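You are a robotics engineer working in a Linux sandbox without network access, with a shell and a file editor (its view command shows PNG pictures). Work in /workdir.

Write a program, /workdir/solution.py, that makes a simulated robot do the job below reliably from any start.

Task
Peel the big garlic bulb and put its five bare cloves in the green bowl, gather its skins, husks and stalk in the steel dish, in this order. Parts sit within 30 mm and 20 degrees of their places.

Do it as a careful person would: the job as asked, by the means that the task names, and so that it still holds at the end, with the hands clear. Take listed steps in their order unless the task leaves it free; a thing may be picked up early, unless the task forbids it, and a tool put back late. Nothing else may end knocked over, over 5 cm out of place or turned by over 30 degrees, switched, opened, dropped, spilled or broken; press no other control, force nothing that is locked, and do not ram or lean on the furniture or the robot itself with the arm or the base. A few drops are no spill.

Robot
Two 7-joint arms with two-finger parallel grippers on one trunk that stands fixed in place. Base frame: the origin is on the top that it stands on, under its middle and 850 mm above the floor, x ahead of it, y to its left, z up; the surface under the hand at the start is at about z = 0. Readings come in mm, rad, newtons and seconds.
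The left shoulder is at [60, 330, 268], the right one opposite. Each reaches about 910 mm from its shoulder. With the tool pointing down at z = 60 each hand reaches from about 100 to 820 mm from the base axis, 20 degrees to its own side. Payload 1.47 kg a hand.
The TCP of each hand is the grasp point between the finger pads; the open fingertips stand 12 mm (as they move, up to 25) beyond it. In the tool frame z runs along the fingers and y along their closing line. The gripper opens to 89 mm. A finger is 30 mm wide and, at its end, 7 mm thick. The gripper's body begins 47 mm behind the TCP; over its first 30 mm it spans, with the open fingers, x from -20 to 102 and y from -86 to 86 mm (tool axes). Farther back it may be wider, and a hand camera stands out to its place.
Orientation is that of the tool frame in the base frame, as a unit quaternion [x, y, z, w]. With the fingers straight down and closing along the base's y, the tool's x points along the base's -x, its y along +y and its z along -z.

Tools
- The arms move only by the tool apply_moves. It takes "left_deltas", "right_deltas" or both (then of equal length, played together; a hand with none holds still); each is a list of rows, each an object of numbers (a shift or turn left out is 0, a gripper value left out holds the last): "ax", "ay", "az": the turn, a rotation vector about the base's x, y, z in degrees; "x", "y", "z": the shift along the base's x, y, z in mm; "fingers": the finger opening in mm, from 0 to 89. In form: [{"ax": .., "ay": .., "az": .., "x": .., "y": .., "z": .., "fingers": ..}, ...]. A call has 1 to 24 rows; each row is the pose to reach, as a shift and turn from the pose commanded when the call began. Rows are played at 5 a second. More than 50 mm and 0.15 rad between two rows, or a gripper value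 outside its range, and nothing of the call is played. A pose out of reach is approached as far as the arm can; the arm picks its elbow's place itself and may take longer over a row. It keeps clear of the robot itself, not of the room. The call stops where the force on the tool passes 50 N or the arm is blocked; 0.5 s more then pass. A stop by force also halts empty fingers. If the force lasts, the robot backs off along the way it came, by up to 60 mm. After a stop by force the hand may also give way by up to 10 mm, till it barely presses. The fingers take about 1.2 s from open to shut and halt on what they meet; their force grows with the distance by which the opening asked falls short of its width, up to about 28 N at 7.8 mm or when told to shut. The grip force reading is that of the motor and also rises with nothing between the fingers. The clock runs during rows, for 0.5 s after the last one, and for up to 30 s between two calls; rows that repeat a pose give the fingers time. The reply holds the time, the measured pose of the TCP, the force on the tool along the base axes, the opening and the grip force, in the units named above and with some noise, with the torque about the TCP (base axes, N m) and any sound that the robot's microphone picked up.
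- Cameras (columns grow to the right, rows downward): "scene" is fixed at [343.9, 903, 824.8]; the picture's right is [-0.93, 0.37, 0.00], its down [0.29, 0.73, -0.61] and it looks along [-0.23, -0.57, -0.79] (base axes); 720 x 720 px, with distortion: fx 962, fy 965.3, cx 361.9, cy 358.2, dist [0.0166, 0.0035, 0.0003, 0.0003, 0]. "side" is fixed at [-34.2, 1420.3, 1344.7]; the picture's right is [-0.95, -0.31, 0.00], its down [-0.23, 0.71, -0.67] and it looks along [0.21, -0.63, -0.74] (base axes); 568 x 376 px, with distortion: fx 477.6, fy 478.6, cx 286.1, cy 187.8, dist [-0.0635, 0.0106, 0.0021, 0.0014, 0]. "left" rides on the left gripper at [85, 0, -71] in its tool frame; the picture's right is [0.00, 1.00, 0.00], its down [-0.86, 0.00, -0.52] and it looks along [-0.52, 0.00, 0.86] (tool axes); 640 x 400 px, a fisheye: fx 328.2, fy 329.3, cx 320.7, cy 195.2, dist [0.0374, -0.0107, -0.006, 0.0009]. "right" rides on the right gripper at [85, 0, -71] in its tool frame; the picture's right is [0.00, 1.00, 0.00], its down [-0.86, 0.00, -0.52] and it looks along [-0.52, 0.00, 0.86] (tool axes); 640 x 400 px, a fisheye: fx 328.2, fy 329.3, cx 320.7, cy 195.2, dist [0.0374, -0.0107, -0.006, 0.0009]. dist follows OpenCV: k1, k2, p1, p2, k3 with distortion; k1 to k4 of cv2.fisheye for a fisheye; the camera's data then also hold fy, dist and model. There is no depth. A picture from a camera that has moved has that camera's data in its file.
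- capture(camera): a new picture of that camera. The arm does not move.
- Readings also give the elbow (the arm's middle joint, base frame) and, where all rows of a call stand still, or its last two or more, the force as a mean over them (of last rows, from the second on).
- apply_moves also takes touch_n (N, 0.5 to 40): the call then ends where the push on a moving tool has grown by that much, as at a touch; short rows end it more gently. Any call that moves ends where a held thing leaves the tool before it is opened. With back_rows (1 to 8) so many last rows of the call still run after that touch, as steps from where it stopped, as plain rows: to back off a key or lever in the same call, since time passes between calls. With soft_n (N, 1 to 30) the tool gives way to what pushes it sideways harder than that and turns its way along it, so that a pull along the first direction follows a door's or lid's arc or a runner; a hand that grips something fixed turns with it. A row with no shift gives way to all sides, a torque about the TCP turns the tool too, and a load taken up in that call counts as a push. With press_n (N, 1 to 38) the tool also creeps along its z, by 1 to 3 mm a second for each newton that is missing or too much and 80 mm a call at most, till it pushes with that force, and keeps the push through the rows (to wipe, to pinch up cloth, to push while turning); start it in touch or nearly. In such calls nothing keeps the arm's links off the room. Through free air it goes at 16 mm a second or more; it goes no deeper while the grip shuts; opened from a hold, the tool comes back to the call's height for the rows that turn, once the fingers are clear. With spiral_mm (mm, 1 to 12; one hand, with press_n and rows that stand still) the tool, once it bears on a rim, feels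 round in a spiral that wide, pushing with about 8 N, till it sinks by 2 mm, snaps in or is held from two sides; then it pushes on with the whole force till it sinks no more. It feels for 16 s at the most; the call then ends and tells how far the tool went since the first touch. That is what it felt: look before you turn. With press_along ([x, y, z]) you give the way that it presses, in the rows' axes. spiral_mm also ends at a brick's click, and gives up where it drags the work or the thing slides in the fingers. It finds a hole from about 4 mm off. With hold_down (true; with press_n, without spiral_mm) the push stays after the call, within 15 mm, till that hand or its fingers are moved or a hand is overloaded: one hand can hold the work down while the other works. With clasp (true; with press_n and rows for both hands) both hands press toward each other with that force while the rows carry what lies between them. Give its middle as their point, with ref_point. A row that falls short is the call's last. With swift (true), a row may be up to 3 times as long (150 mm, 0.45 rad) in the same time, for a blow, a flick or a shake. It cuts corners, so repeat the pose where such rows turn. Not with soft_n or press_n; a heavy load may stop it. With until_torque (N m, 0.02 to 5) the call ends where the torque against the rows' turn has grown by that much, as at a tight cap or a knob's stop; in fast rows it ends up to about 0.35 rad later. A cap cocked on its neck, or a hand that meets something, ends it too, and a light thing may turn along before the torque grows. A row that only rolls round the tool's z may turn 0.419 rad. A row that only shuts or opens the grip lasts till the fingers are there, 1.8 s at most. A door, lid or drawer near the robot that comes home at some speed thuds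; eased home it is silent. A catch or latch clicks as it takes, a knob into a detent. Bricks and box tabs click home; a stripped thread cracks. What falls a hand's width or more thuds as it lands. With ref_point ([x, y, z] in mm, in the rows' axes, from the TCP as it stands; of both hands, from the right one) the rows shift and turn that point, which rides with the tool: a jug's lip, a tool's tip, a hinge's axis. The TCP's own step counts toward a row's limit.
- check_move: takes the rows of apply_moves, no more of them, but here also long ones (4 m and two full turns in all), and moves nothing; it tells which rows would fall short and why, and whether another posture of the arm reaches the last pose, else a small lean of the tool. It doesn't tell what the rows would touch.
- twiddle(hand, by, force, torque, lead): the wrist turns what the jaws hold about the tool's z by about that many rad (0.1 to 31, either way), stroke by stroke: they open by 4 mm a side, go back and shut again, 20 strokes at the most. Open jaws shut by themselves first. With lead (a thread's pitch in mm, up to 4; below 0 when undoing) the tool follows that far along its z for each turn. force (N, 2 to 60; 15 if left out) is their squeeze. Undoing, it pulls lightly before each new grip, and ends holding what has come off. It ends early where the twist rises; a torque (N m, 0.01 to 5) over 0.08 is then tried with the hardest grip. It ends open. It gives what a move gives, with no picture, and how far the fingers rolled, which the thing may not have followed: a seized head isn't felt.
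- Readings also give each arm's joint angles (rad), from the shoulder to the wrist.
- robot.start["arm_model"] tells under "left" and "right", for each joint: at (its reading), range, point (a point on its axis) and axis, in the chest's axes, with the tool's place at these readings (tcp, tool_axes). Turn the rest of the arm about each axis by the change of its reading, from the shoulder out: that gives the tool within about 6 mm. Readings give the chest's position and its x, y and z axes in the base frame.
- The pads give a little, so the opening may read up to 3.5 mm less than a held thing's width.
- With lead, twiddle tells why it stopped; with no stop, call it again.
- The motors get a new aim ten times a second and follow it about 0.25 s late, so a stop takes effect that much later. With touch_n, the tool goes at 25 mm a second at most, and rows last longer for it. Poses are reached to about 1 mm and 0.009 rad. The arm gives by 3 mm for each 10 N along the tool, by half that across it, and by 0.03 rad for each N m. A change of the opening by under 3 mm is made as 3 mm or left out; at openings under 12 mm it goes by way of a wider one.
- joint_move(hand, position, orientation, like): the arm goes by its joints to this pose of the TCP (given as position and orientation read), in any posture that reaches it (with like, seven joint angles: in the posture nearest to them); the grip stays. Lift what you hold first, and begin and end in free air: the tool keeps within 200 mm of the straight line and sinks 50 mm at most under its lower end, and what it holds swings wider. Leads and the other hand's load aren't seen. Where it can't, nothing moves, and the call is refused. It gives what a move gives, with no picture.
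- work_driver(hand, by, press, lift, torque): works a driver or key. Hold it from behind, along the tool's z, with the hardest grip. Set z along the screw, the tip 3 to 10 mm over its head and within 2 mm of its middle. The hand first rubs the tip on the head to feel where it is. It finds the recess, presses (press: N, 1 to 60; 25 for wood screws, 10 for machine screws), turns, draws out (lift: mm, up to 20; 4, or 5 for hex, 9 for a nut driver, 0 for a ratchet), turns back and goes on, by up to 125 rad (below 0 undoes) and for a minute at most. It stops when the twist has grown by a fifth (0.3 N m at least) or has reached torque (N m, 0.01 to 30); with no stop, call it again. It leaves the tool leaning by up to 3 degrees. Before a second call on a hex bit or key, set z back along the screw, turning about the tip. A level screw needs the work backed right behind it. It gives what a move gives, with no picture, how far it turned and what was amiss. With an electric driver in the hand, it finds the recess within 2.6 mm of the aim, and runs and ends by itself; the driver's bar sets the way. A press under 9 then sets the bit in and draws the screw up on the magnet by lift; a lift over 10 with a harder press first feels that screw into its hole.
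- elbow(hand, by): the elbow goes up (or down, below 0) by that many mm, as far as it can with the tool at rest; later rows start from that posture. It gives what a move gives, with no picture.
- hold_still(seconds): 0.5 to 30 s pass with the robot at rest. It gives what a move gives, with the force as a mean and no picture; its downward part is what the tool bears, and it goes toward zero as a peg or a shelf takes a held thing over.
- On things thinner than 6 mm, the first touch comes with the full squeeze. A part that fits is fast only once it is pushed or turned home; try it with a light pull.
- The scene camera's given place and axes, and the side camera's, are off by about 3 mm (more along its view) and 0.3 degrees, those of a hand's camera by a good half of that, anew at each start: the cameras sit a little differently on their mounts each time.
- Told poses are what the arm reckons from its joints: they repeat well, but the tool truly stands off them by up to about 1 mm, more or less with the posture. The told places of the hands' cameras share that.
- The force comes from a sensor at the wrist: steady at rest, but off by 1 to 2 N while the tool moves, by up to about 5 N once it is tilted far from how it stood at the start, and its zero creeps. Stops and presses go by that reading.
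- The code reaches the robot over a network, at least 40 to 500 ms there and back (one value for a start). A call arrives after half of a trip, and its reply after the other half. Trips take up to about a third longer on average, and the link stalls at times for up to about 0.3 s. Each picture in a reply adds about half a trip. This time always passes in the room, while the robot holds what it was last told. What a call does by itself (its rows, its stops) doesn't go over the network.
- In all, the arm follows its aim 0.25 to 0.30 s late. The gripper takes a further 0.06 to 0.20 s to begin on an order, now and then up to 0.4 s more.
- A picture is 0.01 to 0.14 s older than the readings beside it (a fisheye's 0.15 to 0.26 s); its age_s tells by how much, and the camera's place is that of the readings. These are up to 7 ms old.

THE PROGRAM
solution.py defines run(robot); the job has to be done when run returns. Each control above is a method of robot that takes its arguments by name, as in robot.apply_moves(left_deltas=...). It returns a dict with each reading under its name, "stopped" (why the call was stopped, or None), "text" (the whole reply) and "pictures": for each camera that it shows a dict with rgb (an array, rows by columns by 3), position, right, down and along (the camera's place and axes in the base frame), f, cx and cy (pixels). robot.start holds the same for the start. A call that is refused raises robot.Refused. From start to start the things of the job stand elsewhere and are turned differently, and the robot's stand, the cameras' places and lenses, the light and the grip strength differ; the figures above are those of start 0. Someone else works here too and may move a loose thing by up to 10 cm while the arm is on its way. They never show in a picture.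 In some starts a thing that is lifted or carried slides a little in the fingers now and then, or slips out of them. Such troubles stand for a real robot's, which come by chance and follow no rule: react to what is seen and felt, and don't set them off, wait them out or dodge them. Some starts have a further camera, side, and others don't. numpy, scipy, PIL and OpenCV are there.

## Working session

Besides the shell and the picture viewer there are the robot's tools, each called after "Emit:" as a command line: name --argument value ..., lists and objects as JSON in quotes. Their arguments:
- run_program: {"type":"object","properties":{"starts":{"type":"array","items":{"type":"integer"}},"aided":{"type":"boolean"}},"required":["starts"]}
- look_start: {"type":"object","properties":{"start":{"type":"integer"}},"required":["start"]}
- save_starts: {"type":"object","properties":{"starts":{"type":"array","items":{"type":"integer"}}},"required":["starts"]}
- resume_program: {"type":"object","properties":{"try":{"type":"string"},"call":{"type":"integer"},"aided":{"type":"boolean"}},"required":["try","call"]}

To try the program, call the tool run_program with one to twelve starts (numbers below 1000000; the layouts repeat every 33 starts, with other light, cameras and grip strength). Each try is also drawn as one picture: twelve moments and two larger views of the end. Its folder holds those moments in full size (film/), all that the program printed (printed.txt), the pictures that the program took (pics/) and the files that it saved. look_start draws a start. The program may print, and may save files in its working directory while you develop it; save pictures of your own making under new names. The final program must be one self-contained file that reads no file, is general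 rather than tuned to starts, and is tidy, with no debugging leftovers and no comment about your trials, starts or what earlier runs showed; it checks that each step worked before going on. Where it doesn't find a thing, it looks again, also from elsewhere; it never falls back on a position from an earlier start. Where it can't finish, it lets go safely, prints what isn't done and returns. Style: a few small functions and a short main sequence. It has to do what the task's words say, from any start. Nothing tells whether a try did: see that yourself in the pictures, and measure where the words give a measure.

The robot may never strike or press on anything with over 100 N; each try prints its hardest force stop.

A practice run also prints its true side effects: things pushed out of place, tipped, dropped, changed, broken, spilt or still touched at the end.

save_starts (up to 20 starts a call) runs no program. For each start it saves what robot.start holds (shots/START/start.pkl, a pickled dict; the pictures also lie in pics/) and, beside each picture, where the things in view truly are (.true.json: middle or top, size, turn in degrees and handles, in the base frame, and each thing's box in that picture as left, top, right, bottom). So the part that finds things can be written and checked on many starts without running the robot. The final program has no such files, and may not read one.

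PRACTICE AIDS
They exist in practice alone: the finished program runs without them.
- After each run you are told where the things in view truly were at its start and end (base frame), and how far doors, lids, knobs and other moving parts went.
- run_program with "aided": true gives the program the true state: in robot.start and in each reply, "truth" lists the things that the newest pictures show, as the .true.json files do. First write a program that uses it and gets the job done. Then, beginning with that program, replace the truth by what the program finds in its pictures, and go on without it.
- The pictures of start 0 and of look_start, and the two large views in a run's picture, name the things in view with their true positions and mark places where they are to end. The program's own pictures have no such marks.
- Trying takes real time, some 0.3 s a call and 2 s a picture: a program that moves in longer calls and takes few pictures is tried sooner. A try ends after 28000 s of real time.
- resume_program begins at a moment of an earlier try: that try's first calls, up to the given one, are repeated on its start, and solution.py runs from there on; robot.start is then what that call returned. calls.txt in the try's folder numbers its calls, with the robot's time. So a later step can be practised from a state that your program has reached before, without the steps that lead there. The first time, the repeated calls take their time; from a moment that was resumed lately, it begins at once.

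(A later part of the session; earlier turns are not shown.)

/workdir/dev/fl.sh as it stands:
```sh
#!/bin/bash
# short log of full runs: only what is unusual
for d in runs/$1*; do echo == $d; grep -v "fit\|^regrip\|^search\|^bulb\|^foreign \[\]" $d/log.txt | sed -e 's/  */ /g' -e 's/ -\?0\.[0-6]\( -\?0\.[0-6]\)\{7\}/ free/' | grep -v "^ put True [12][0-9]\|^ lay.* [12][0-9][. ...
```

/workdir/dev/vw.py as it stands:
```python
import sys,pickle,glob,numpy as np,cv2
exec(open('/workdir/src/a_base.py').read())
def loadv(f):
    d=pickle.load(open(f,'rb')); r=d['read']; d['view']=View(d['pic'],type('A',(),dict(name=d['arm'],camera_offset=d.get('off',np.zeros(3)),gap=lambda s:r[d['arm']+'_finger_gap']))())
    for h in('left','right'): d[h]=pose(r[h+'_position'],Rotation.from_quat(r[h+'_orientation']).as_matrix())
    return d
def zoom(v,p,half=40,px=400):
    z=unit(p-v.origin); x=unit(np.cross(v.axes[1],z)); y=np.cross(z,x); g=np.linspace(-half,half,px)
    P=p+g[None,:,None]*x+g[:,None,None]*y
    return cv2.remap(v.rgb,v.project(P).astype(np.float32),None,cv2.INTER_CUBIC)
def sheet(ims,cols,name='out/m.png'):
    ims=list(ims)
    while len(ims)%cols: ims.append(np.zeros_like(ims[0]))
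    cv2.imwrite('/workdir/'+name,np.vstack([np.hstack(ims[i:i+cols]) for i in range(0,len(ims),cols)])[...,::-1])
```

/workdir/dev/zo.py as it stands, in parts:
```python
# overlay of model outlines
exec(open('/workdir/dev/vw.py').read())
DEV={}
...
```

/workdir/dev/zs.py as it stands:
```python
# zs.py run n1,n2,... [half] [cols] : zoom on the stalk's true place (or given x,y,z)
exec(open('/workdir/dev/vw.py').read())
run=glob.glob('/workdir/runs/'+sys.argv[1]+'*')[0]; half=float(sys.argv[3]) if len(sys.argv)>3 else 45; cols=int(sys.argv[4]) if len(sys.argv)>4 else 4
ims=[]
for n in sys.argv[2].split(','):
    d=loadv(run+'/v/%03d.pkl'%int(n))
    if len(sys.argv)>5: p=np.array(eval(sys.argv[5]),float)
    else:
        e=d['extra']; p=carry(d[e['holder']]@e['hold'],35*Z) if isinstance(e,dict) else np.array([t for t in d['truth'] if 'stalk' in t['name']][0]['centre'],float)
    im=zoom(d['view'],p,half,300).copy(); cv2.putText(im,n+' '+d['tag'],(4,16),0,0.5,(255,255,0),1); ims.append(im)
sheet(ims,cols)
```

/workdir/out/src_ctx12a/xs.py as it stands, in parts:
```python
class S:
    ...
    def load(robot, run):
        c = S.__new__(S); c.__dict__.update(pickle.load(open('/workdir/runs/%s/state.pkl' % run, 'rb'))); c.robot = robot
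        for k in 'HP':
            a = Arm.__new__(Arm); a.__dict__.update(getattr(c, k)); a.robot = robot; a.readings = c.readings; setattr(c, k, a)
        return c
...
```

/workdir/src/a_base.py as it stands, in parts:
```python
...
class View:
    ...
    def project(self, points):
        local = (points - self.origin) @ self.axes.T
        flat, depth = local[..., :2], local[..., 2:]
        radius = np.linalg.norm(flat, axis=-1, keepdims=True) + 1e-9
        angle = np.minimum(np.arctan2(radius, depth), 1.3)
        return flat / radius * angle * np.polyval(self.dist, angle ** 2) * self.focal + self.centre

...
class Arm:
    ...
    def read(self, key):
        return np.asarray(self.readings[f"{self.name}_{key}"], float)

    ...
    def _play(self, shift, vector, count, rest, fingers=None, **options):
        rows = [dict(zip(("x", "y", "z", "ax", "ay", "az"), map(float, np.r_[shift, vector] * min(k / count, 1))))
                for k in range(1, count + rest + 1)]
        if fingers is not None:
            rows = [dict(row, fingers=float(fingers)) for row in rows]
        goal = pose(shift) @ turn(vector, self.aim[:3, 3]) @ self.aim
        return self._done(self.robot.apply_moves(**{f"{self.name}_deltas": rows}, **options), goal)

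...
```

```bash
cd /workdir && dev/fl.sh 111 170
```

```text
== runs/111_start3326
 locate bulb [226, 184] 0.13 last [224, 188] true [221, 191]
husk 18 | g8.9<pop> v0 0 0.1 0.2 1.1 f0 B o CL <snap> o AGAIN
husk 18 | g0<pop> v0.1 False <thud>
clove 90 at [340. -50.] gap 14 touch 2.1 <pop> 579.6
inspect clove [(18, 0), (90, 1), (90, 1), (90, 0.98), (90, 0.98), (162, 1), (162, 0.98), (162, 0.21), (234, 0.04), (306, 0.02)] [90]
clove 90 at [ 350. -190.] gap 12 touch -3.5 2.5 6 7.9 10.7 12.6 722.4
stalk at [220, 50] gap 20 way -22.83 touch 1.81
 SHORT right 771.8 68.5 [177.2, 67.8, 200] [1.4, 0.2, 0.3, 2.2, -0.8, 1.3, 2.5]
 SHORT right 772.8 68.7 [177.1, 67.6, 200] [1.4, 0.2, 0.3, 2.2, -0.8, 1.3, 2.5]
 SHORT right 773.8 68.7 [177, 67.8, 200] [1.4, 0.2, 0.3, 2.2, -0.8, 1.3, 2.5]
 SHORT right 775.1 68.7 [177, 67.8, 200] [1.4, 0.2, 0.3, 2.2, -0.8, 1.3, 2.5]
 SHORT right 776.1 68.7 [177, 67.8, 200] [1.4, 0.2, 0.3, 2.2, -0.8, 1.3, 2.5]
 SHORT right 777.1 68.7 [177, 67.8, 200] [1.4, 0.2, 0.3, 2.2, -0.8, 1.3, 2.5]
 SHORT right 778.5 68.7 [177, 67.8, 200] [1.4, 0.2, 0.3, 2.2, -0.8, 1.3, 2.5]
 SHORT right 779.5 68.7 [177, 67.8, 200] [1.4, 0.2, 0.3, 2.2, -0.8, 1.3, 2.5]
 SHORT right 780.5 68.7 [177, 67.8, 200] [1.4, 0.2, 0.3, 2.2, -0.8, 1.3, 2.5]
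 SHORT right 781.9 68.7 [177, 67.8, 200] [1.4, 0.2, 0.3, 2.2, -0.8, 1.3, 2.5]
 SHORT right 782.9 68.7 [177, 67.8, 200] [1.4, 0.2, 0.3, 2.2, -0.8, 1.3, 2.5]
 SHORT right 783.8 68.7 [177, 67.8, 200] [1.4, 0.2, 0.3, 2.2, -0.8, 1.3, 2.5]
 look 71 clove [400, -30] 
 SHORT right 785.3 68.7 [177, 67.8, 200] [1.4, 0.2, 0.3, 2.2, -0.8, 1.3, 2.5]
 SHORT right 786.3 68.7 [177, 67.8, 200] [1.4, 0.2, 0.3, 2.2, -0.8, 1.3, 2.5]
 SHORT right 787.3 68.7 [177, 67.8, 200] [1.4, 0.2, 0.3, 2.2, -0.8, 1.3, 2.5]
 SHORT right 788.6 68.7 [177, 67.8, 200] [1.4, 0.2, 0.3, 2.2, -0.8, 1.3, 2.5]
 SHORT right 789.6 68.7 [177, 67.8, 200] [1.4, 0.2, 0.3, 2.2, -0.8, 1.3, 2.5]
 SHORT right 790.5 68.7 [177, 67.8, 200] [1.4, 0.2, 0.3, 2.2, -0.8, 1.3, 2.5]
 SHORT right 792 68.7 [177, 67.8, 200] [1.4, 0.2, 0.3, 2.2, -0.8, 1.3, 2.5]
 SHORT right 792.9 68.7 [177, 67.8, 200] [1.4, 0.2, 0.3, 2.2, -0.8, 1.3, 2.5]
 SHORT right 793.9 68.7 [177, 67.8, 200] [1.4, 0.2, 0.3, 2.2, -0.8, 1.3, 2.5]
 SHORT right 795.3 68.7 [177, 67.8, 200] [1.4, 0.2, 0.3, 2.2, -0.8, 1.3, 2.5]
 SHORT right 796.3 68.7 [177, 67.8, 200] [1.4, 0.2, 0.3, 2.2, -0.8, 1.3, 2.5]
 SHORT right 797.3 68.7 [177, 67.8, 200] [1.4, 0.2, 0.3, 2.2, -0.8, 1.3, 2.5]
 look 75 clove [400, -90] husk [-99, 120] [904, 48, 24] ( husk 14)
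 SHORT right 798.8 68.7 [177, 67.8, 200] [1.4, 0.2, 0.3, 2.2, -0.8, 1.3, 2.5]
 SHORT right 799.7 68.7 [177, 67.8, 200] [1.4, 0.2, 0.3, 2.2, -0.8, 1.3, 2.5]
 SHORT right 800.7 68.7 [177, 67.8, 200] [1.4, 0.2, 0.3, 2.2, -0.8, 1.3, 2.5]
 SHORT right 802.1 68.7 [177, 67.8, 200] [1.4, 0.2, 0.3, 2.2, -0.8, 1.3, 2.5]
 SHORT right 803 68.7 [177, 67.8, 200] [1.4, 0.2, 0.3, 2.2, -0.8, 1.3, 2.5]
 SHORT right 804 68.7 [177, 67.8, 200] [1.4, 0.2, 0.3, 2.2, -0.8, 1.3, 2.5]
 SHORT right 806.8 68.8 [177, 67.8, 200] [1.4, 0.2, 0.3, 2.2, -0.8, 1.3, 2.5]
 SHORT right 807.8 68.8 [177, 67.8, 200] [1.4, 0.2, 0.3, 2.2, -0.8, 1.3, 2.5]
 SHORT right 808.8 68.8 [177, 67.8, 200] [1.4, 0.2, 0.3, 2.2, -0.8, 1.3, 2.5]
GIVEUP the right arm's way is blocked 808.8
 SHORT right 809.8 68.8 [177, 67.8, 200] [1.4, 0.2, 0.3, 2.2, -0.8, 1.3, 2.5]
 SHORT right 810.7 68.8 [177, 67.8, 200] [1.4, 0.2, 0.3, 2.2, -0.8, 1.3, 2.5]
 SHORT right 811.7 68.8 [177, 67.8, 200] [1.4, 0.2, 0.3, 2.2, -0.8, 1.3, 2.5]
== runs/111_start6603
foreign [('skin', [287, 532])]
skin 0 | g18.7 v-0.3 -0.1 -0.2 0.8 f-0.1 B o AGAIN
skin 180 | g18.7 v-0.4 -0.2 1.2 f-0.1 B o AGAIN
husk 18 | g8.9<pop> v0 0.4 0.3 0.2 1.7 f-0.1 B o CL <snap> o<pop> AGAIN
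husk 306 | g8.9 v-0.8 0.3 0.1 1.4 f0.2 B o CL o AGAIN
husk 234 | g0 v0.1 False
clove 18 at [370. 130.] gap 11 touch -0 1.6 3.9 5 -0.1pop, pop <pop, pop> 553.7
clove 306 at [ 390. -100.] gap 11 touch -2.4 0.3 1.5 4.3 6.8 6.9 6.7 634.6
inspect clove [(18, 0.16), (90, 1), (90, 1), (90, 1), (90, 0.99), (162, 0.6), (162, 0.4), (162, 0.01), (234, 0), (306, 0)] [90]
clove 90 at [400. 80.] gap 11 touch -3.7 2.2 5.2 6.7 7.8 8.2 8.4 8.5 715
stalk at [310, -130] gap 20 way -51.35 touch 0.63
 look 74 clove [370, 130] clove [-22, 17] [344, 19, 18] (clove 6); clove [1, 1] [260, 19, 13] (clove 2)
 look 88 clove [390, -100] 
 look 94 clove [348, 147] husk [-7, 28] [800, 46, 22] ( husk 12); clove [0, 0] [304, 18, 17] (clove 6)
stock [('skin', [400, 480]), ('skin', [370, 400]), ('husk', [400, 330]), ('husk', [360, 270]), ('husk', [400, 210]), ('husk', [330, 180]), ('husk', [348, -44]), ('stalk',
 look 128 husk [348, -44] 
stock [] {'clove': 5, 'skin': 2, 'husk': 5, 'stalk': 1}
DONE 1365.3 elbow (-82, [350, -400, 330], [0.1, 0, -1])
== runs/111_start6606
foreign [('skin', [279, 596])]
skin 180 | g18.2<pop> v-0.8 0.3 1.3<snap> f0 B o AGAIN
husk 90 | g8.7<pop> v-0.2 0.2 0.2 0.2 0.2 0.7 f0 B o CL <snap> o AGAIN
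husk 18 | g8.7<pop> v0.1 free cream 0.53 purple 0.38 [ 0.2 -0. -0.1]<pop> [1.2 0.5 0.2] [0.6 0.2 5.7] [ 0.4 -0.3 2.6] B o CL <snap, snap> o<pop> AGAIN
husk 306 | g8.7<pop> v-0 0.3 -0 -0.1 0 0.2 1.3 f0 B o CL <snap> o AGAIN
husk 234 | g8.7<pop> v-0 0.1 0.1 0.2 0.1 1.5<snap> f0 B o CL o AGAIN
clove 306 at [ 400. -400.] gap 16 touch -0.2 <pop> 788.2
inspect clove [(18, 0.01), (90, 0), (162, 0), (234, 1), (234, 0.97), (234, 1), (234, 0.68), (306, 0.72), (306, 0.54), (306, 0)] [234]
clove 234 at [350. -40.] gap 11 touch -2.9 2.3 5 6.3 8.6 9.8 12.4 872.8
stalk at [330, -120] gap 20 way -52.11 touch -0
 put True -0.58 [448.3, -222.6, 69.9] 966.8
 put True 4.21 [438.3, -215, 70.1] 1008.3
 put True -0.58 [448.2, -222, 70.1] 1052.2
 put True -0.58 [448, -221.1, 70.5] 1094.5
 put True 4.32 [438.3, -228.8, 70.1] 1138.4
stock [('skin', [400, 480]), ('skin', [370, 400]), ('husk', [400, 330]), ('husk', [360, 270]), ('husk', [400, 210]), ('husk', [330, 180]), ('husk', [400, 140]), ('stalk',
 STOP left 1205.5 stopped in row 3 (left hand): the held thing left the tool; the commanded pose is now the 
 put False 13.79 [231, 41.6, 104.8] 1209.3
stock [] {'clove': 5, 'skin': 2, 'husk': 5, 'stalk': 1}
DONE 1536.3 elbow (-82, [350, -400, 330], [0.1, 0, -1])
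== runs/111_start6607
husk 18 | g8.9 v-0.6 0.2 0.2 1.6 f0.1 B<pop> o CL <snap> o AGAIN
husk 18 | g0<pop> v-0.2 False <thud>
husk 234 | g8.9 v-0.3 0.2 1 f0 B o CL o AGAIN
clove 90 at [380. -50.] gap 12 touch 0 <pop> 514.6
clove 234 at [ 370. -400.] gap 12 touch 0 <pop> 549.5
clove 306 at [ 400. -110.] gap 11 touch 1.9 <pop> 566.5
inspect clove [(18, 0.96), (18, 1), (18, 0.98), (18, 1), (90, 0.83), (90, 0.75), (90, 0.01), (162, 0), (234, 0), (306, 0)] [18]
 SHORT right 640.2 6.24 [401.8, 31.7, 48] [1.6, 0.6, -1, 2.4, 1.9, 1.2, -1.7]
clove 18 at [400. 60.] gap 11 touch -2.5 1.5 2.7 5.5 7.4 10.3 12 643.3
stalk at [300, -70] gap 20 way -42.73 touch 1.21
stock [('skin', [400, 480]), ('skin', [370, 400]), ('husk', [400, 330]), ('husk', [400, 170]), ('husk', [353, 15]), ('husk', [360, 110]), ('husk', [290, 50]), ('stalk', [
 look 112 husk [353, 15] 
stock [] {'clove': 5, 'skin': 2, 'husk': 5, 'stalk': 1}
DONE 1257.6 elbow (-83, [345, 324, 300], [-0, -0, -1])
== runs/111_start6609
husk 162 | g8.8<pop> v-0.2 free cream 0.14 purple 0.09 [ 0.2 -0.1 0.1]<pop> [1.2 0. 0. ] [0.7 0.1 5.2] [ 0.3 -0.1 2.3] B o CL <snap, snap> o AGAIN
husk 234 | g8.8<pop> v-0 0 -0.1 0 0.1 1.2 f0 B o CL <snap> o AGAIN
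clove 306 at [ 370. -200.] gap 14 touch 1.2 <pop> 642.4
inspect clove [(18, 0.15), (90, 0.36), (90, 0), (162, 0.15), (234, 0.98), (234, 1), (234, 0.9), (234, 0.71), (306, 0.99), (306, 0.99), (306, 0.13)] [234]
clove 234 at [320. -80.] gap 14 touch -3.4 0 -0.1 0 2.6 5 7.2 9.2 724
stalk at [360, 120] gap 12.52 way 6.31 touch -0.4
stock [('skin', [400, 480]), ('skin', [370, 400]), ('husk', [400, 330]), ('husk', [400, 160]), ('husk', [400, 90]), ('husk', [340, 50]), ('husk', [400, 10]), ('stalk', [3
pick husk left open 57 clear 2 z 35.1 gap 32.8
 put False 17.05 [234.6, 220, 102.8] 1150.1
pick husk left open 54 clear 2 z 25.7 gap 29.1
 wipe 35 
 wipe -35 
 wipe 35 
pick husk left open 60 clear 3 z 26.6 gap 28.9
 look 128 stalk [360, 120] 
 look 136 husk [370, 360] 
stock [] {'clove': 5, 'skin': 2, 'husk': 4, 'stalk': 0}
stock [] {'clove': 5, 'skin': 2, 'husk': 4, 'stalk': 0}
stock [('stalk', [393, 25])] {'clove': 5, 'skin': 2, 'husk': 4, 'stalk': 0}
DONE 1467.4 elbow (-82, [345, -321, 300], [-0, -0, -1])
== runs/111_start6610
foreign [('skin', [263, 540])]
skin 0 | g18.4<pop> v-0.2 -0.2 -0.2 0.7 1<snap> f0 B o AGAIN
skin 0 | g18.4<pop> v0.6 -0.1 0.7 0.8<snap> f0 B o AGAIN
clove 234 at [ 400. -110.] gap 18 touch 0.9 <pop> 566.6
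inspect clove [(18, 0), (90, 0), (162, 0), (234, 1), (234, 0.98), (234, 0.99), (234, 0.61), (306, 0.87), (306, 0.96), (306, 0.13)] [234]
clove 234 at [ 400. -210.] gap 14 touch -3.2 0.2 1.6 5.5 8 10.7 11.6 666.5
stalk at [260, -90] gap 11.03 way -39.83 touch 4.82
pick clove right open 41 clear 7 z 26.7 gap 22.3
stock [('skin', [400, 480]), ('skin', [370, 400]), ('husk', [400, 330]), ('husk', [360, 270]), ('husk', [400, 210]), ('husk', [400, 140]), ('husk', [400, 70]), ('stalk', 
stock [] {'clove': 5, 'skin': 2, 'husk': 5, 'stalk': 1}
DONE 1298.7 elbow (-82, [350, -400, 330], [0.1, 0, -1])
```

```bash
cd /workdir && grep -v fit runs/111_start6609/log.txt | sed -n '/^stalk/,$p' | grep -v "clove right\|clove \[" | cut -c1-330; python3 - <<'E'
import pickle,glob
for f in sorted(glob.glob('/workdir/runs/111_start6609/v/*.pkl'))[60:]:
    d=pickle.load(open(f,'rb')); T=d['truth']
    print(f[-7:-4],d['tag'],d['arm'][0],int(d['read']['clock']),[(t['name'][-5:],[int(x) for x in t['centre']]) for t in T if 'stalk' in t['name'] or ('husk' in t['name'] and int(f[-7:-4])>108 and (abs(t['centre'][0]-254)>85 or abs(t['centre'][1]-211)>85))]) if int(f[-7:-4])%2==0 else 0
E
```

```text
stalk at [360.0, 120.0] gap 12.52 way 6.31 touch -0.4
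   put True 13.35 [236.5, -203.9, 67.7] 810.6
   put True 13.45 [214.4, -195.8, 67.8] 846.8
   put True 13.47 [229.1, -215.6, 68.1] 885.9
   put True 13.28 [227.9, -192.0, 67.3] 926.1
   put True 15.38 [214.8, -210.5, 67.9] 962.0
stock [('skin', [400.0, 480.0]), ('skin', [370.0, 400.0]), ('husk', [400.0, 330.0]), ('husk', [400.0, 160.0]), ('husk', [400.0, 90.0]), ('husk', [340.0, 50.0]), ('husk', [400.0, 10.0]), ('stalk', [360.0, 120.0])] {'clove': 5, 'skin': 0, 'husk': 0, 'stalk': 0}
  look 98 skin [400.0, 480.0] skin [1, 7] [1620, 44, 37] ( skin 5)
pick skin left open 63 clear 12 z 26.6 gap 32.8
   put True 13.17 [239.2, 162.2, 67.7] 1028.5
  look 102 skin [370.0, 400.0] skin [-4, 8] [1612, 45, 35] ( skin 5)
pick skin left open 64 clear 12 z 26.5 gap 32.8
   put True 14.18 [286.7, 243.3, 67.7] 1069.3
  look 106 husk [400.0, 330.0] husk [4, 9] [964, 48, 24] ( husk 11)
pick husk left open 51 clear 18 z 26.3 gap 29.9
   put True 10.92 [295.3, 184.8, 67.9] 1109.8
  look 110 husk [400.0, 160.0] husk [6, -6] [956, 45, 26] ( husk 11)
pick husk left open 57 clear 2 z 35.1 gap 32.8
   put False 17.05 [234.6, 220.0, 102.8] 1150.1
  look 114 husk [400.0, 90.0] husk [8, 2] [936, 46, 24] ( husk 11)
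pick husk left open 54 clear 2 z 25.7 gap 29.1
   put True 17.04 [232.3, 220.5, 67.2] 1189.6
   wipe 35 
   wipe -35 
   wipe 35 
  look 118 husk [340.0, 50.0] husk [0, -20] [956, 47, 24] ( husk 12)
pick husk left open 60 clear 3 z 26.6 gap 28.9
   put True 17.04 [232.9, 220.2, 67.2] 1280.8
  look 122 husk [400.0, 10.0] husk [-2, -27] [1016, 46, 26] ( husk 13)
pick husk left open 52 clear 20 z 26.6 gap 29.9
   put True 12.36 [205.8, 174.7, 68.0] 1318.6
  look 128 stalk [360.0, 120.0] 
  look 130 husk [405.0, 154.0] husk [1, -14] [652, 49, 19] ( husk 13)
pick husk left open 46 clear 20 z 26.5 gap 20.8
   put True 18.89 [296.8, 219.0, 67.9] 1377.0
  look 136 husk [370.0, 360.0] 
stock [] {'clove': 5, 'skin': 2, 'husk': 4, 'stalk': 0}
stock [] {'clove': 5, 'skin': 2, 'husk': 4, 'stalk': 0}
  look 150 stalk [394.0, 25.0] stalk [-1, 0] [632, 88, 7] (stalk 1)
stock [('stalk', [393.0, 25.0])] {'clove': 5, 'skin': 2, 'husk': 4, 'stalk': 0}
DONE 1467.4 elbow (-82, [345.0, -321.0, 300.0], [-0.0, -0.0, -1.0])
062 bears-clove-306 l 691 [('stalk', [357, -8, 139])]
064 bears-clove-306 l 698 [('stalk', [342, -10, 138])]
066 sight r 738 [('stalk', [353, -6, 137])]
068 bears-clove-18 l 748 [('stalk', [344, -6, 137])]
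070 bears-clove-162 l 755 [('stalk', [341, -13, 133])]
072 bears-clove-306 l 761 [('stalk', [357, -8, 137])]
074 piece r 786 [('stalk', [349, 132, 7])]
076 bowl r 804 [('stalk', [349, 132, 7])]
078 piece r 821 [('stalk', [349, 132, 7])]
080 bowl r 840 [('stalk', [349, 132, 7])]
082 piece r 857 [('stalk', [349, 132, 7])]
084 bowl r 880 [('stalk', [349, 132, 7])]
086 piece r 896 [('stalk', [349, 132, 7])]
088 bowl r 918 [('stalk', [349, 132, 7])]
090 piece r 936 [('stalk', [349, 132, 7])]
092 bowl r 956 [('stalk', [349, 132, 7])]
094 stock l 973 [('stalk', [349, 132, 7])]
096 stock r 980 [('stalk', [349, 132, 7])]
098 piece l 994 [('stalk', [349, 132, 7])]
100 dish l 1019 [('stalk', [349, 132, 7])]
102 piece l 1039 [('stalk', [349, 132, 7])]
104 dish l 1060 [('stalk', [349, 132, 7])]
106 piece l 1080 [('stalk', [349, 132, 7])]
108 dish l 1099 [('stalk', [349, 132, 7])]
110 piece l 1119 [(' husk', [397, 90, 11]), (' husk', [396, 160, 10]), (' husk', [400, 11, 13]), (' husk', [340, 52, 13]), ('stalk', [349, 132, 7])]
112 dish l 1143 [(' husk', [397, 90, 11]), (' husk', [397, 150, 9]), (' husk', [399, 8, 13]), (' husk', [337, 42, 13]), ('stalk', [396, 38, 7])]
114 piece l 1160 [(' husk', [397, 90, 11]), (' husk', [397, 150, 9]), (' husk', [399, 8, 13]), (' husk', [337, 42, 13]), ('stalk', [396, 38, 7])]
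116 dish l 1180 [(' husk', [397, 150, 9]), (' husk', [399, 8, 13]), (' husk', [337, 42, 13]), ('stalk', [396, 38, 7])]
118 piece l 1252 [(' husk', [170, 320, 5]), (' husk', [397, 150, 9]), (' husk', [399, 8, 13]), (' husk', [337, 42, 13]), ('stalk', [396, 38, 7])]
120 dish l 1272 [(' husk', [170, 320, 5]), (' husk', [397, 150, 9]), (' husk', [397, -4, 13]), ('stalk', [393, 26, 7])]
122 piece l 1291 [(' husk', [170, 320, 5]), (' husk', [397, 150, 9]), (' husk', [397, -4, 13]), ('stalk', [393, 26, 7])]
124 dish l 1310 [(' husk', [170, 320, 5]), (' husk', [397, 150, 9]), ('stalk', [393, 26, 7])]
126 piece l 1329 [(' husk', [170, 320, 5]), (' husk', [397, 150, 9]), ('stalk', [393, 26, 7])]
128 piece l 1339 [(' husk', [170, 320, 5]), (' husk', [397, 150, 9]), ('stalk', [393, 26, 7])]
130 piece l 1345 [(' husk', [170, 320, 5]), (' husk', [397, 150, 9]), ('stalk', [393, 26, 7])]
132 dish l 1368 [(' husk', [170, 320, 5]), ('stalk', [393, 26, 7])]
134 piece l 1387 [(' husk', [170, 320, 5]), ('stalk', [393, 26, 7])]
136 piece l 1397 [(' husk', [170, 320, 5]), ('stalk', [393, 26, 7])]
138 stock l 1405 [(' husk', [170, 320, 5]), ('stalk', [393, 26, 7])]
140 stock r 1411 [(' husk', [170, 320, 5]), ('stalk', [393, 26, 7])]
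142 stock l 1422 [(' husk', [170, 320, 5]), ('stalk', [393, 26, 7])]
144 stock r 1429 [(' husk', [170, 320, 5]), ('stalk', [393, 26, 7])]
146 stock l 1442 [(' husk', [170, 320, 5]), ('stalk', [393, 26, 7])]
148 stock r 1452 [(' husk', [170, 320, 5]), ('stalk', [393, 26, 7])]
150 piece l 1467 [(' husk', [170, 320, 5]), ('stalk', [393, 26, 7])]
```

```bash
cd /workdir && ls runs/111_start6609/film; awk '$2>1183 && $2<1250' runs/111_start6609/calls.txt | tr '\n' ';' | sed 's/apply_moves/am/g; s/ s / /g'; python3 - <<'E'
exec(open('/workdir/dev/vw.py').read())
ims=[]
for n in (109,113,115,116,137,138,141,145):
    d=loadv('runs/111_start6609/v/%03d.pkl'%n); im=d['view'].rgb.copy(); im=np.uint8(255*(im/255.)**0.75)
    if n>130:
        for p in ([170,320,5],[393,26,7]): cv2.circle(im,tuple(int(x) for x in d['view'].project(np.array(p,float))),22,(0,255,0),1)
    cv2.putText(im,str(n),(4,16),0,0.5,(255,255,0),1); ims.append(im)
sheet(ims,2)
E
```

```text
00_0s.png
01_63s.png
02_102s.png
03_162s.png
04_255s.png
05_350s.png
06_539s.png
07_702s.png
08_869s.png
09_1071s.png
10_1253s.png
11_1468s.png
750 1186.0 joint_move;751 1187.3 am;752 1189.6 am;753 1190.9 am;754 1191.9 am;755 1193.4 am;756 1194.7 am;757 1196.0 am;758 1199.2 joint_move;759 1200.9 am;760 1203.1 am;761 1204.4 am;762 1206.1 am;763 1207.2 am;764 1208.8 am;765 1210.1 am;766 1211.6 am;767 1216.0 joint_move;768 1217.5 am;769 1219.7 am;770 1221.1 am;771 1222.8 am;772 1223.9 am;773 1225.3 am;774 1227.0 am;775 1228.5 am;776 1232.9 joint_move;777 1234.5 am;778 1236.8 am;779 1238.1 am;780 1239.8 am;781 1240.9 am;782 1242.6 am;783 1244.1 am;784 1247.4 joint_move;785 1249.4 joint_move;786 1249.5 capture;
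```

View /workdir/out/m.png

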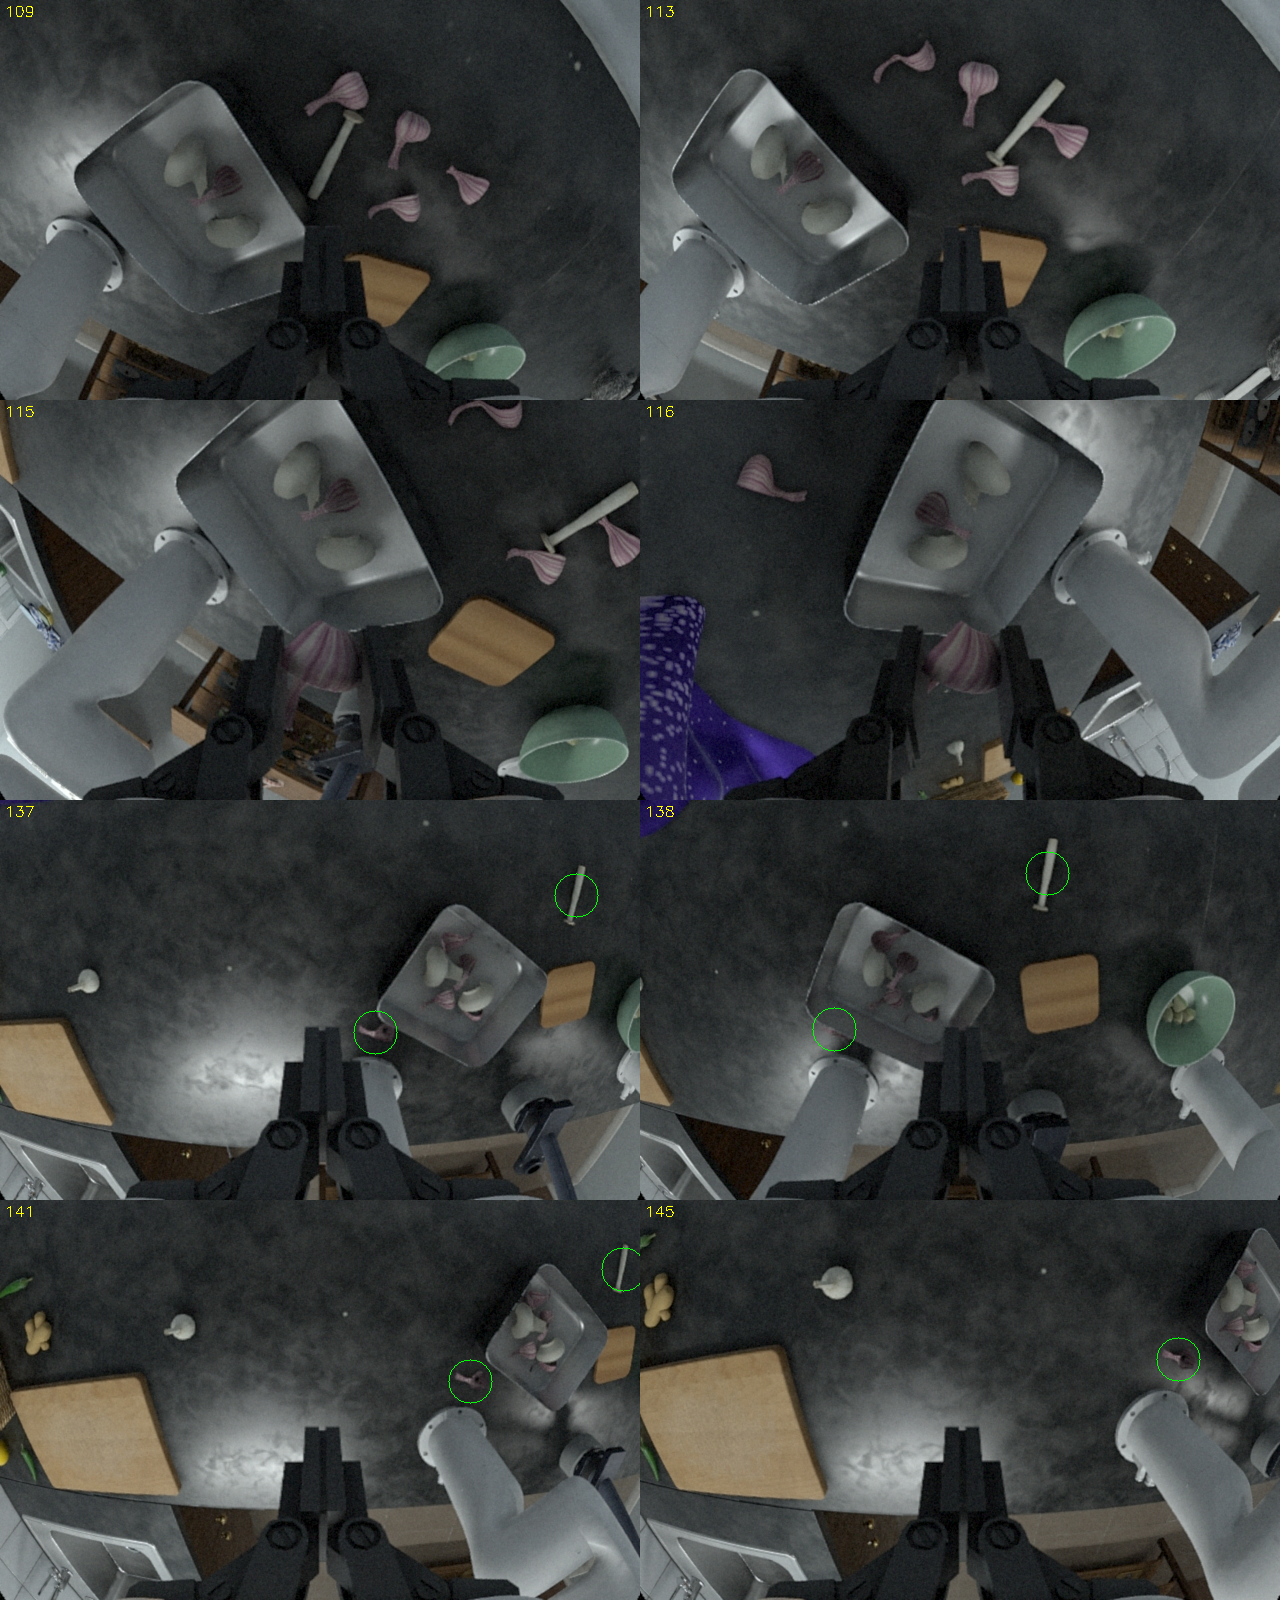

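```bash
cd /workdir && for d in runs/09[6-9]* runs/10[0-9]* runs/11*; do [ -f $d/log.txt ] && grep -q "^inspect clove" $d/log.txt && echo -n "${d#runs/}:$(grep -c '^clove' $d/log.txt) "; done; echo; for s in 3326 6603 6607 6609; do grep "^clove\|^inspect clove" runs/111_start$s/log.txt | cut -c1-110; done; python3 - <<'E'
import pickle,glob
for s in (3326,6603,6607,6609):
  o=[]
  for f in sorted(glob.glob('/workdir/runs/111_start%d/v/*.pkl'%s)):
    d=pickle.load(open(f,'rb'))
    if 'bears-clove' in d['tag']: o.append(f[-7:-4]+':'+d['tag'][12:])
  print(s,o)
E
```

```text
096_start1007:5 096_start1008:5 096_start1013:5 096_start992:6 096_start994:6 096_start995:5 101_start1982:5 101_start1997:5 101_start2003:6 101_start2005:5 101_start2010:7 106_start3300:5 106_start3314:5 106_start3319:5 110_start3300:7 110_start3308:5 110_start3319:6 110_start3322:5 110_start6601:5 111_start3326:6 111_start6603:6 111_start6606:6 111_start6607:6 111_start6609:6 111_start6610:6 
clove 18 at [400. -30.] gap 12 touch 1.4 1.6 -0.7pop <pop> 566.2
clove 90 at [340. -50.] gap 14 touch 2.1 <pop> 579.6
clove 162 at [400. -90.] gap 11 touch 4.3 1.4 3.6 -0.9pop <pop> 596.6
clove 234 at [ 350. -130.] gap 15 touch 3.0 2.4 4.4 -0.9pop <pop> 615.8
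clove 306 at [ 400. -160.] gap 20 touch 0.7 1.7 -1.1pop <pop> 635.7
inspect clove [(18, 0.0), (90, 1.0), (90, 1.0), (90, 0.98), (90, 0.98), (162, 1.0), (162, 0.98), (162, 0.21), 
clove 90 at [ 350. -190.] gap 12 touch -3.5 2.5 6.0 7.9 10.7 12.6  722.4
inspect clove [(18, 0.01), (90, 0.05), (162, 0.2), (234, 0.03), (306, 0.0)] []
clove 18 at [370. 130.] gap 11 touch -0.0 1.6 3.9 5.0 -0.1pop, pop <pop, pop> 553.7
clove 90 at [400.  70.] gap 17 touch -0.4 1.6 -1.0pop <pop> 569.2
clove 162 at [400.  10.] gap 11 touch -0.6 1.3 3.4 5.8 -1.5pop <pop> 588.1
clove 234 at [ 360. -420.] gap 20 touch 0.2 2.1 4.8 -0.8pop <pop> 610.6
clove 306 at [ 390. -100.] gap 11 touch -2.4 0.3 1.5 4.3 6.8 6.9 6.7  634.6
inspect clove [(18, 0.16), (90, 1.0), (90, 1.0), (90, 1.0), (90, 0.99), (162, 0.6), (162, 0.4), (162, 0.01), (
clove 90 at [400.  80.] gap 11 touch -3.7 2.2 5.2 6.7 7.8 8.2 8.4 8.5  715.0
inspect clove [(18, 0.0), (90, 0.0), (162, 0.0), (234, 0.0), (306, 0.0)] []
clove 18 at [400.  60.] gap 11 touch 1.6 1.3 -1.4pop <pop> 501.9
clove 90 at [380. -50.] gap 12 touch 0.0 <pop> 514.6
clove 162 at [ 400. -350.] gap 20 touch -0.3 2.2 5.3 7.1 -0.8pop <pop> 534.3
clove 234 at [ 370. -400.] gap 12 touch 0.0 <pop> 549.5
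clove 306 at [ 400. -110.] gap 11 touch 1.9 <pop> 566.5
inspect clove [(18, 0.96), (18, 1.0), (18, 0.98), (18, 1.0), (90, 0.83), (90, 0.75), (90, 0.01), (162, 0.0), (
clove 18 at [400.  60.] gap 11 touch -2.5 1.5 2.7 5.5 7.4 10.3 12.0  643.3
inspect clove [(18, 0.0), (90, 0.0), (162, 0.0), (234, 0.0), (306, 0.0)] []
clove 18 at [350. -30.] gap 11 touch -0.0 1.5 -0.8pop <pop> 576.8
clove 90 at [380. -90.] gap 13 touch -1.4 2.5 1.9pop <pop> 591.5
clove 162 at [ 400. -150.] gap 17 touch -2.8 1.9 4.3 -0.7pop <pop> 608.8
clove 234 at [ 330. -130.] gap 15 touch -1.4 1.4 -1.4pop <pop> 626.3
clove 306 at [ 370. -200.] gap 14 touch 1.2 <pop> 642.4
inspect clove [(18, 0.15), (90, 0.36), (90, 0.0), (162, 0.15), (234, 0.98), (234, 1.0), (234, 0.9), (234, 0.71
clove 234 at [320. -80.] gap 14 touch -3.4 0.0 -0.1 0.0 2.6 5.0 7.2 9.2  724.0
inspect clove [(18, 0.36), (18, 0.0), (90, 0.22), (162, 0.04), (234, 0.0), (306, 0.02)] []
3326 ['051:18', '052:90', '053:90', '054:90', '055:90', '056:162', '057:162', '058:162', '059:234', '060:306', '063:18', '064:90', '065:162', '066:234', '067:306']
6603 ['056:18', '057:90', '058:90', '059:90', '060:90', '061:162', '062:162', '063:162', '064:234', '065:306', '068:18', '069:90', '070:162', '071:234', '072:306']
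6607 ['052:18', '053:18', '054:18', '055:18', '056:90', '057:90', '058:90', '059:162', '060:234', '061:306', '064:18', '065:90', '066:162', '067:234', '068:306']
6609 ['054:18', '055:90', '056:90', '057:162', '058:234', '059:234', '060:234', '061:234', '062:306', '063:306', '064:306', '067:18', '068:18', '069:90', '070:162', '071:234', '072:306']
```

```bash
cd /workdir && python3 dev/zs.py 111_start3326 51,52,53,54,55,56,59,60 40 4 && cp out/m.png out/m1.png && python3 dev/zs.py 111_start6607 52,53,54,55 40 4 && python3 -c "
import cv2,numpy as np
cv2.imwrite('/workdir/out/m.png',np.vstack([cv2.imread('/workdir/out/m1.png'),cv2.imread('/workdir/out/m.png')]))"
```

```text
(no output)
```

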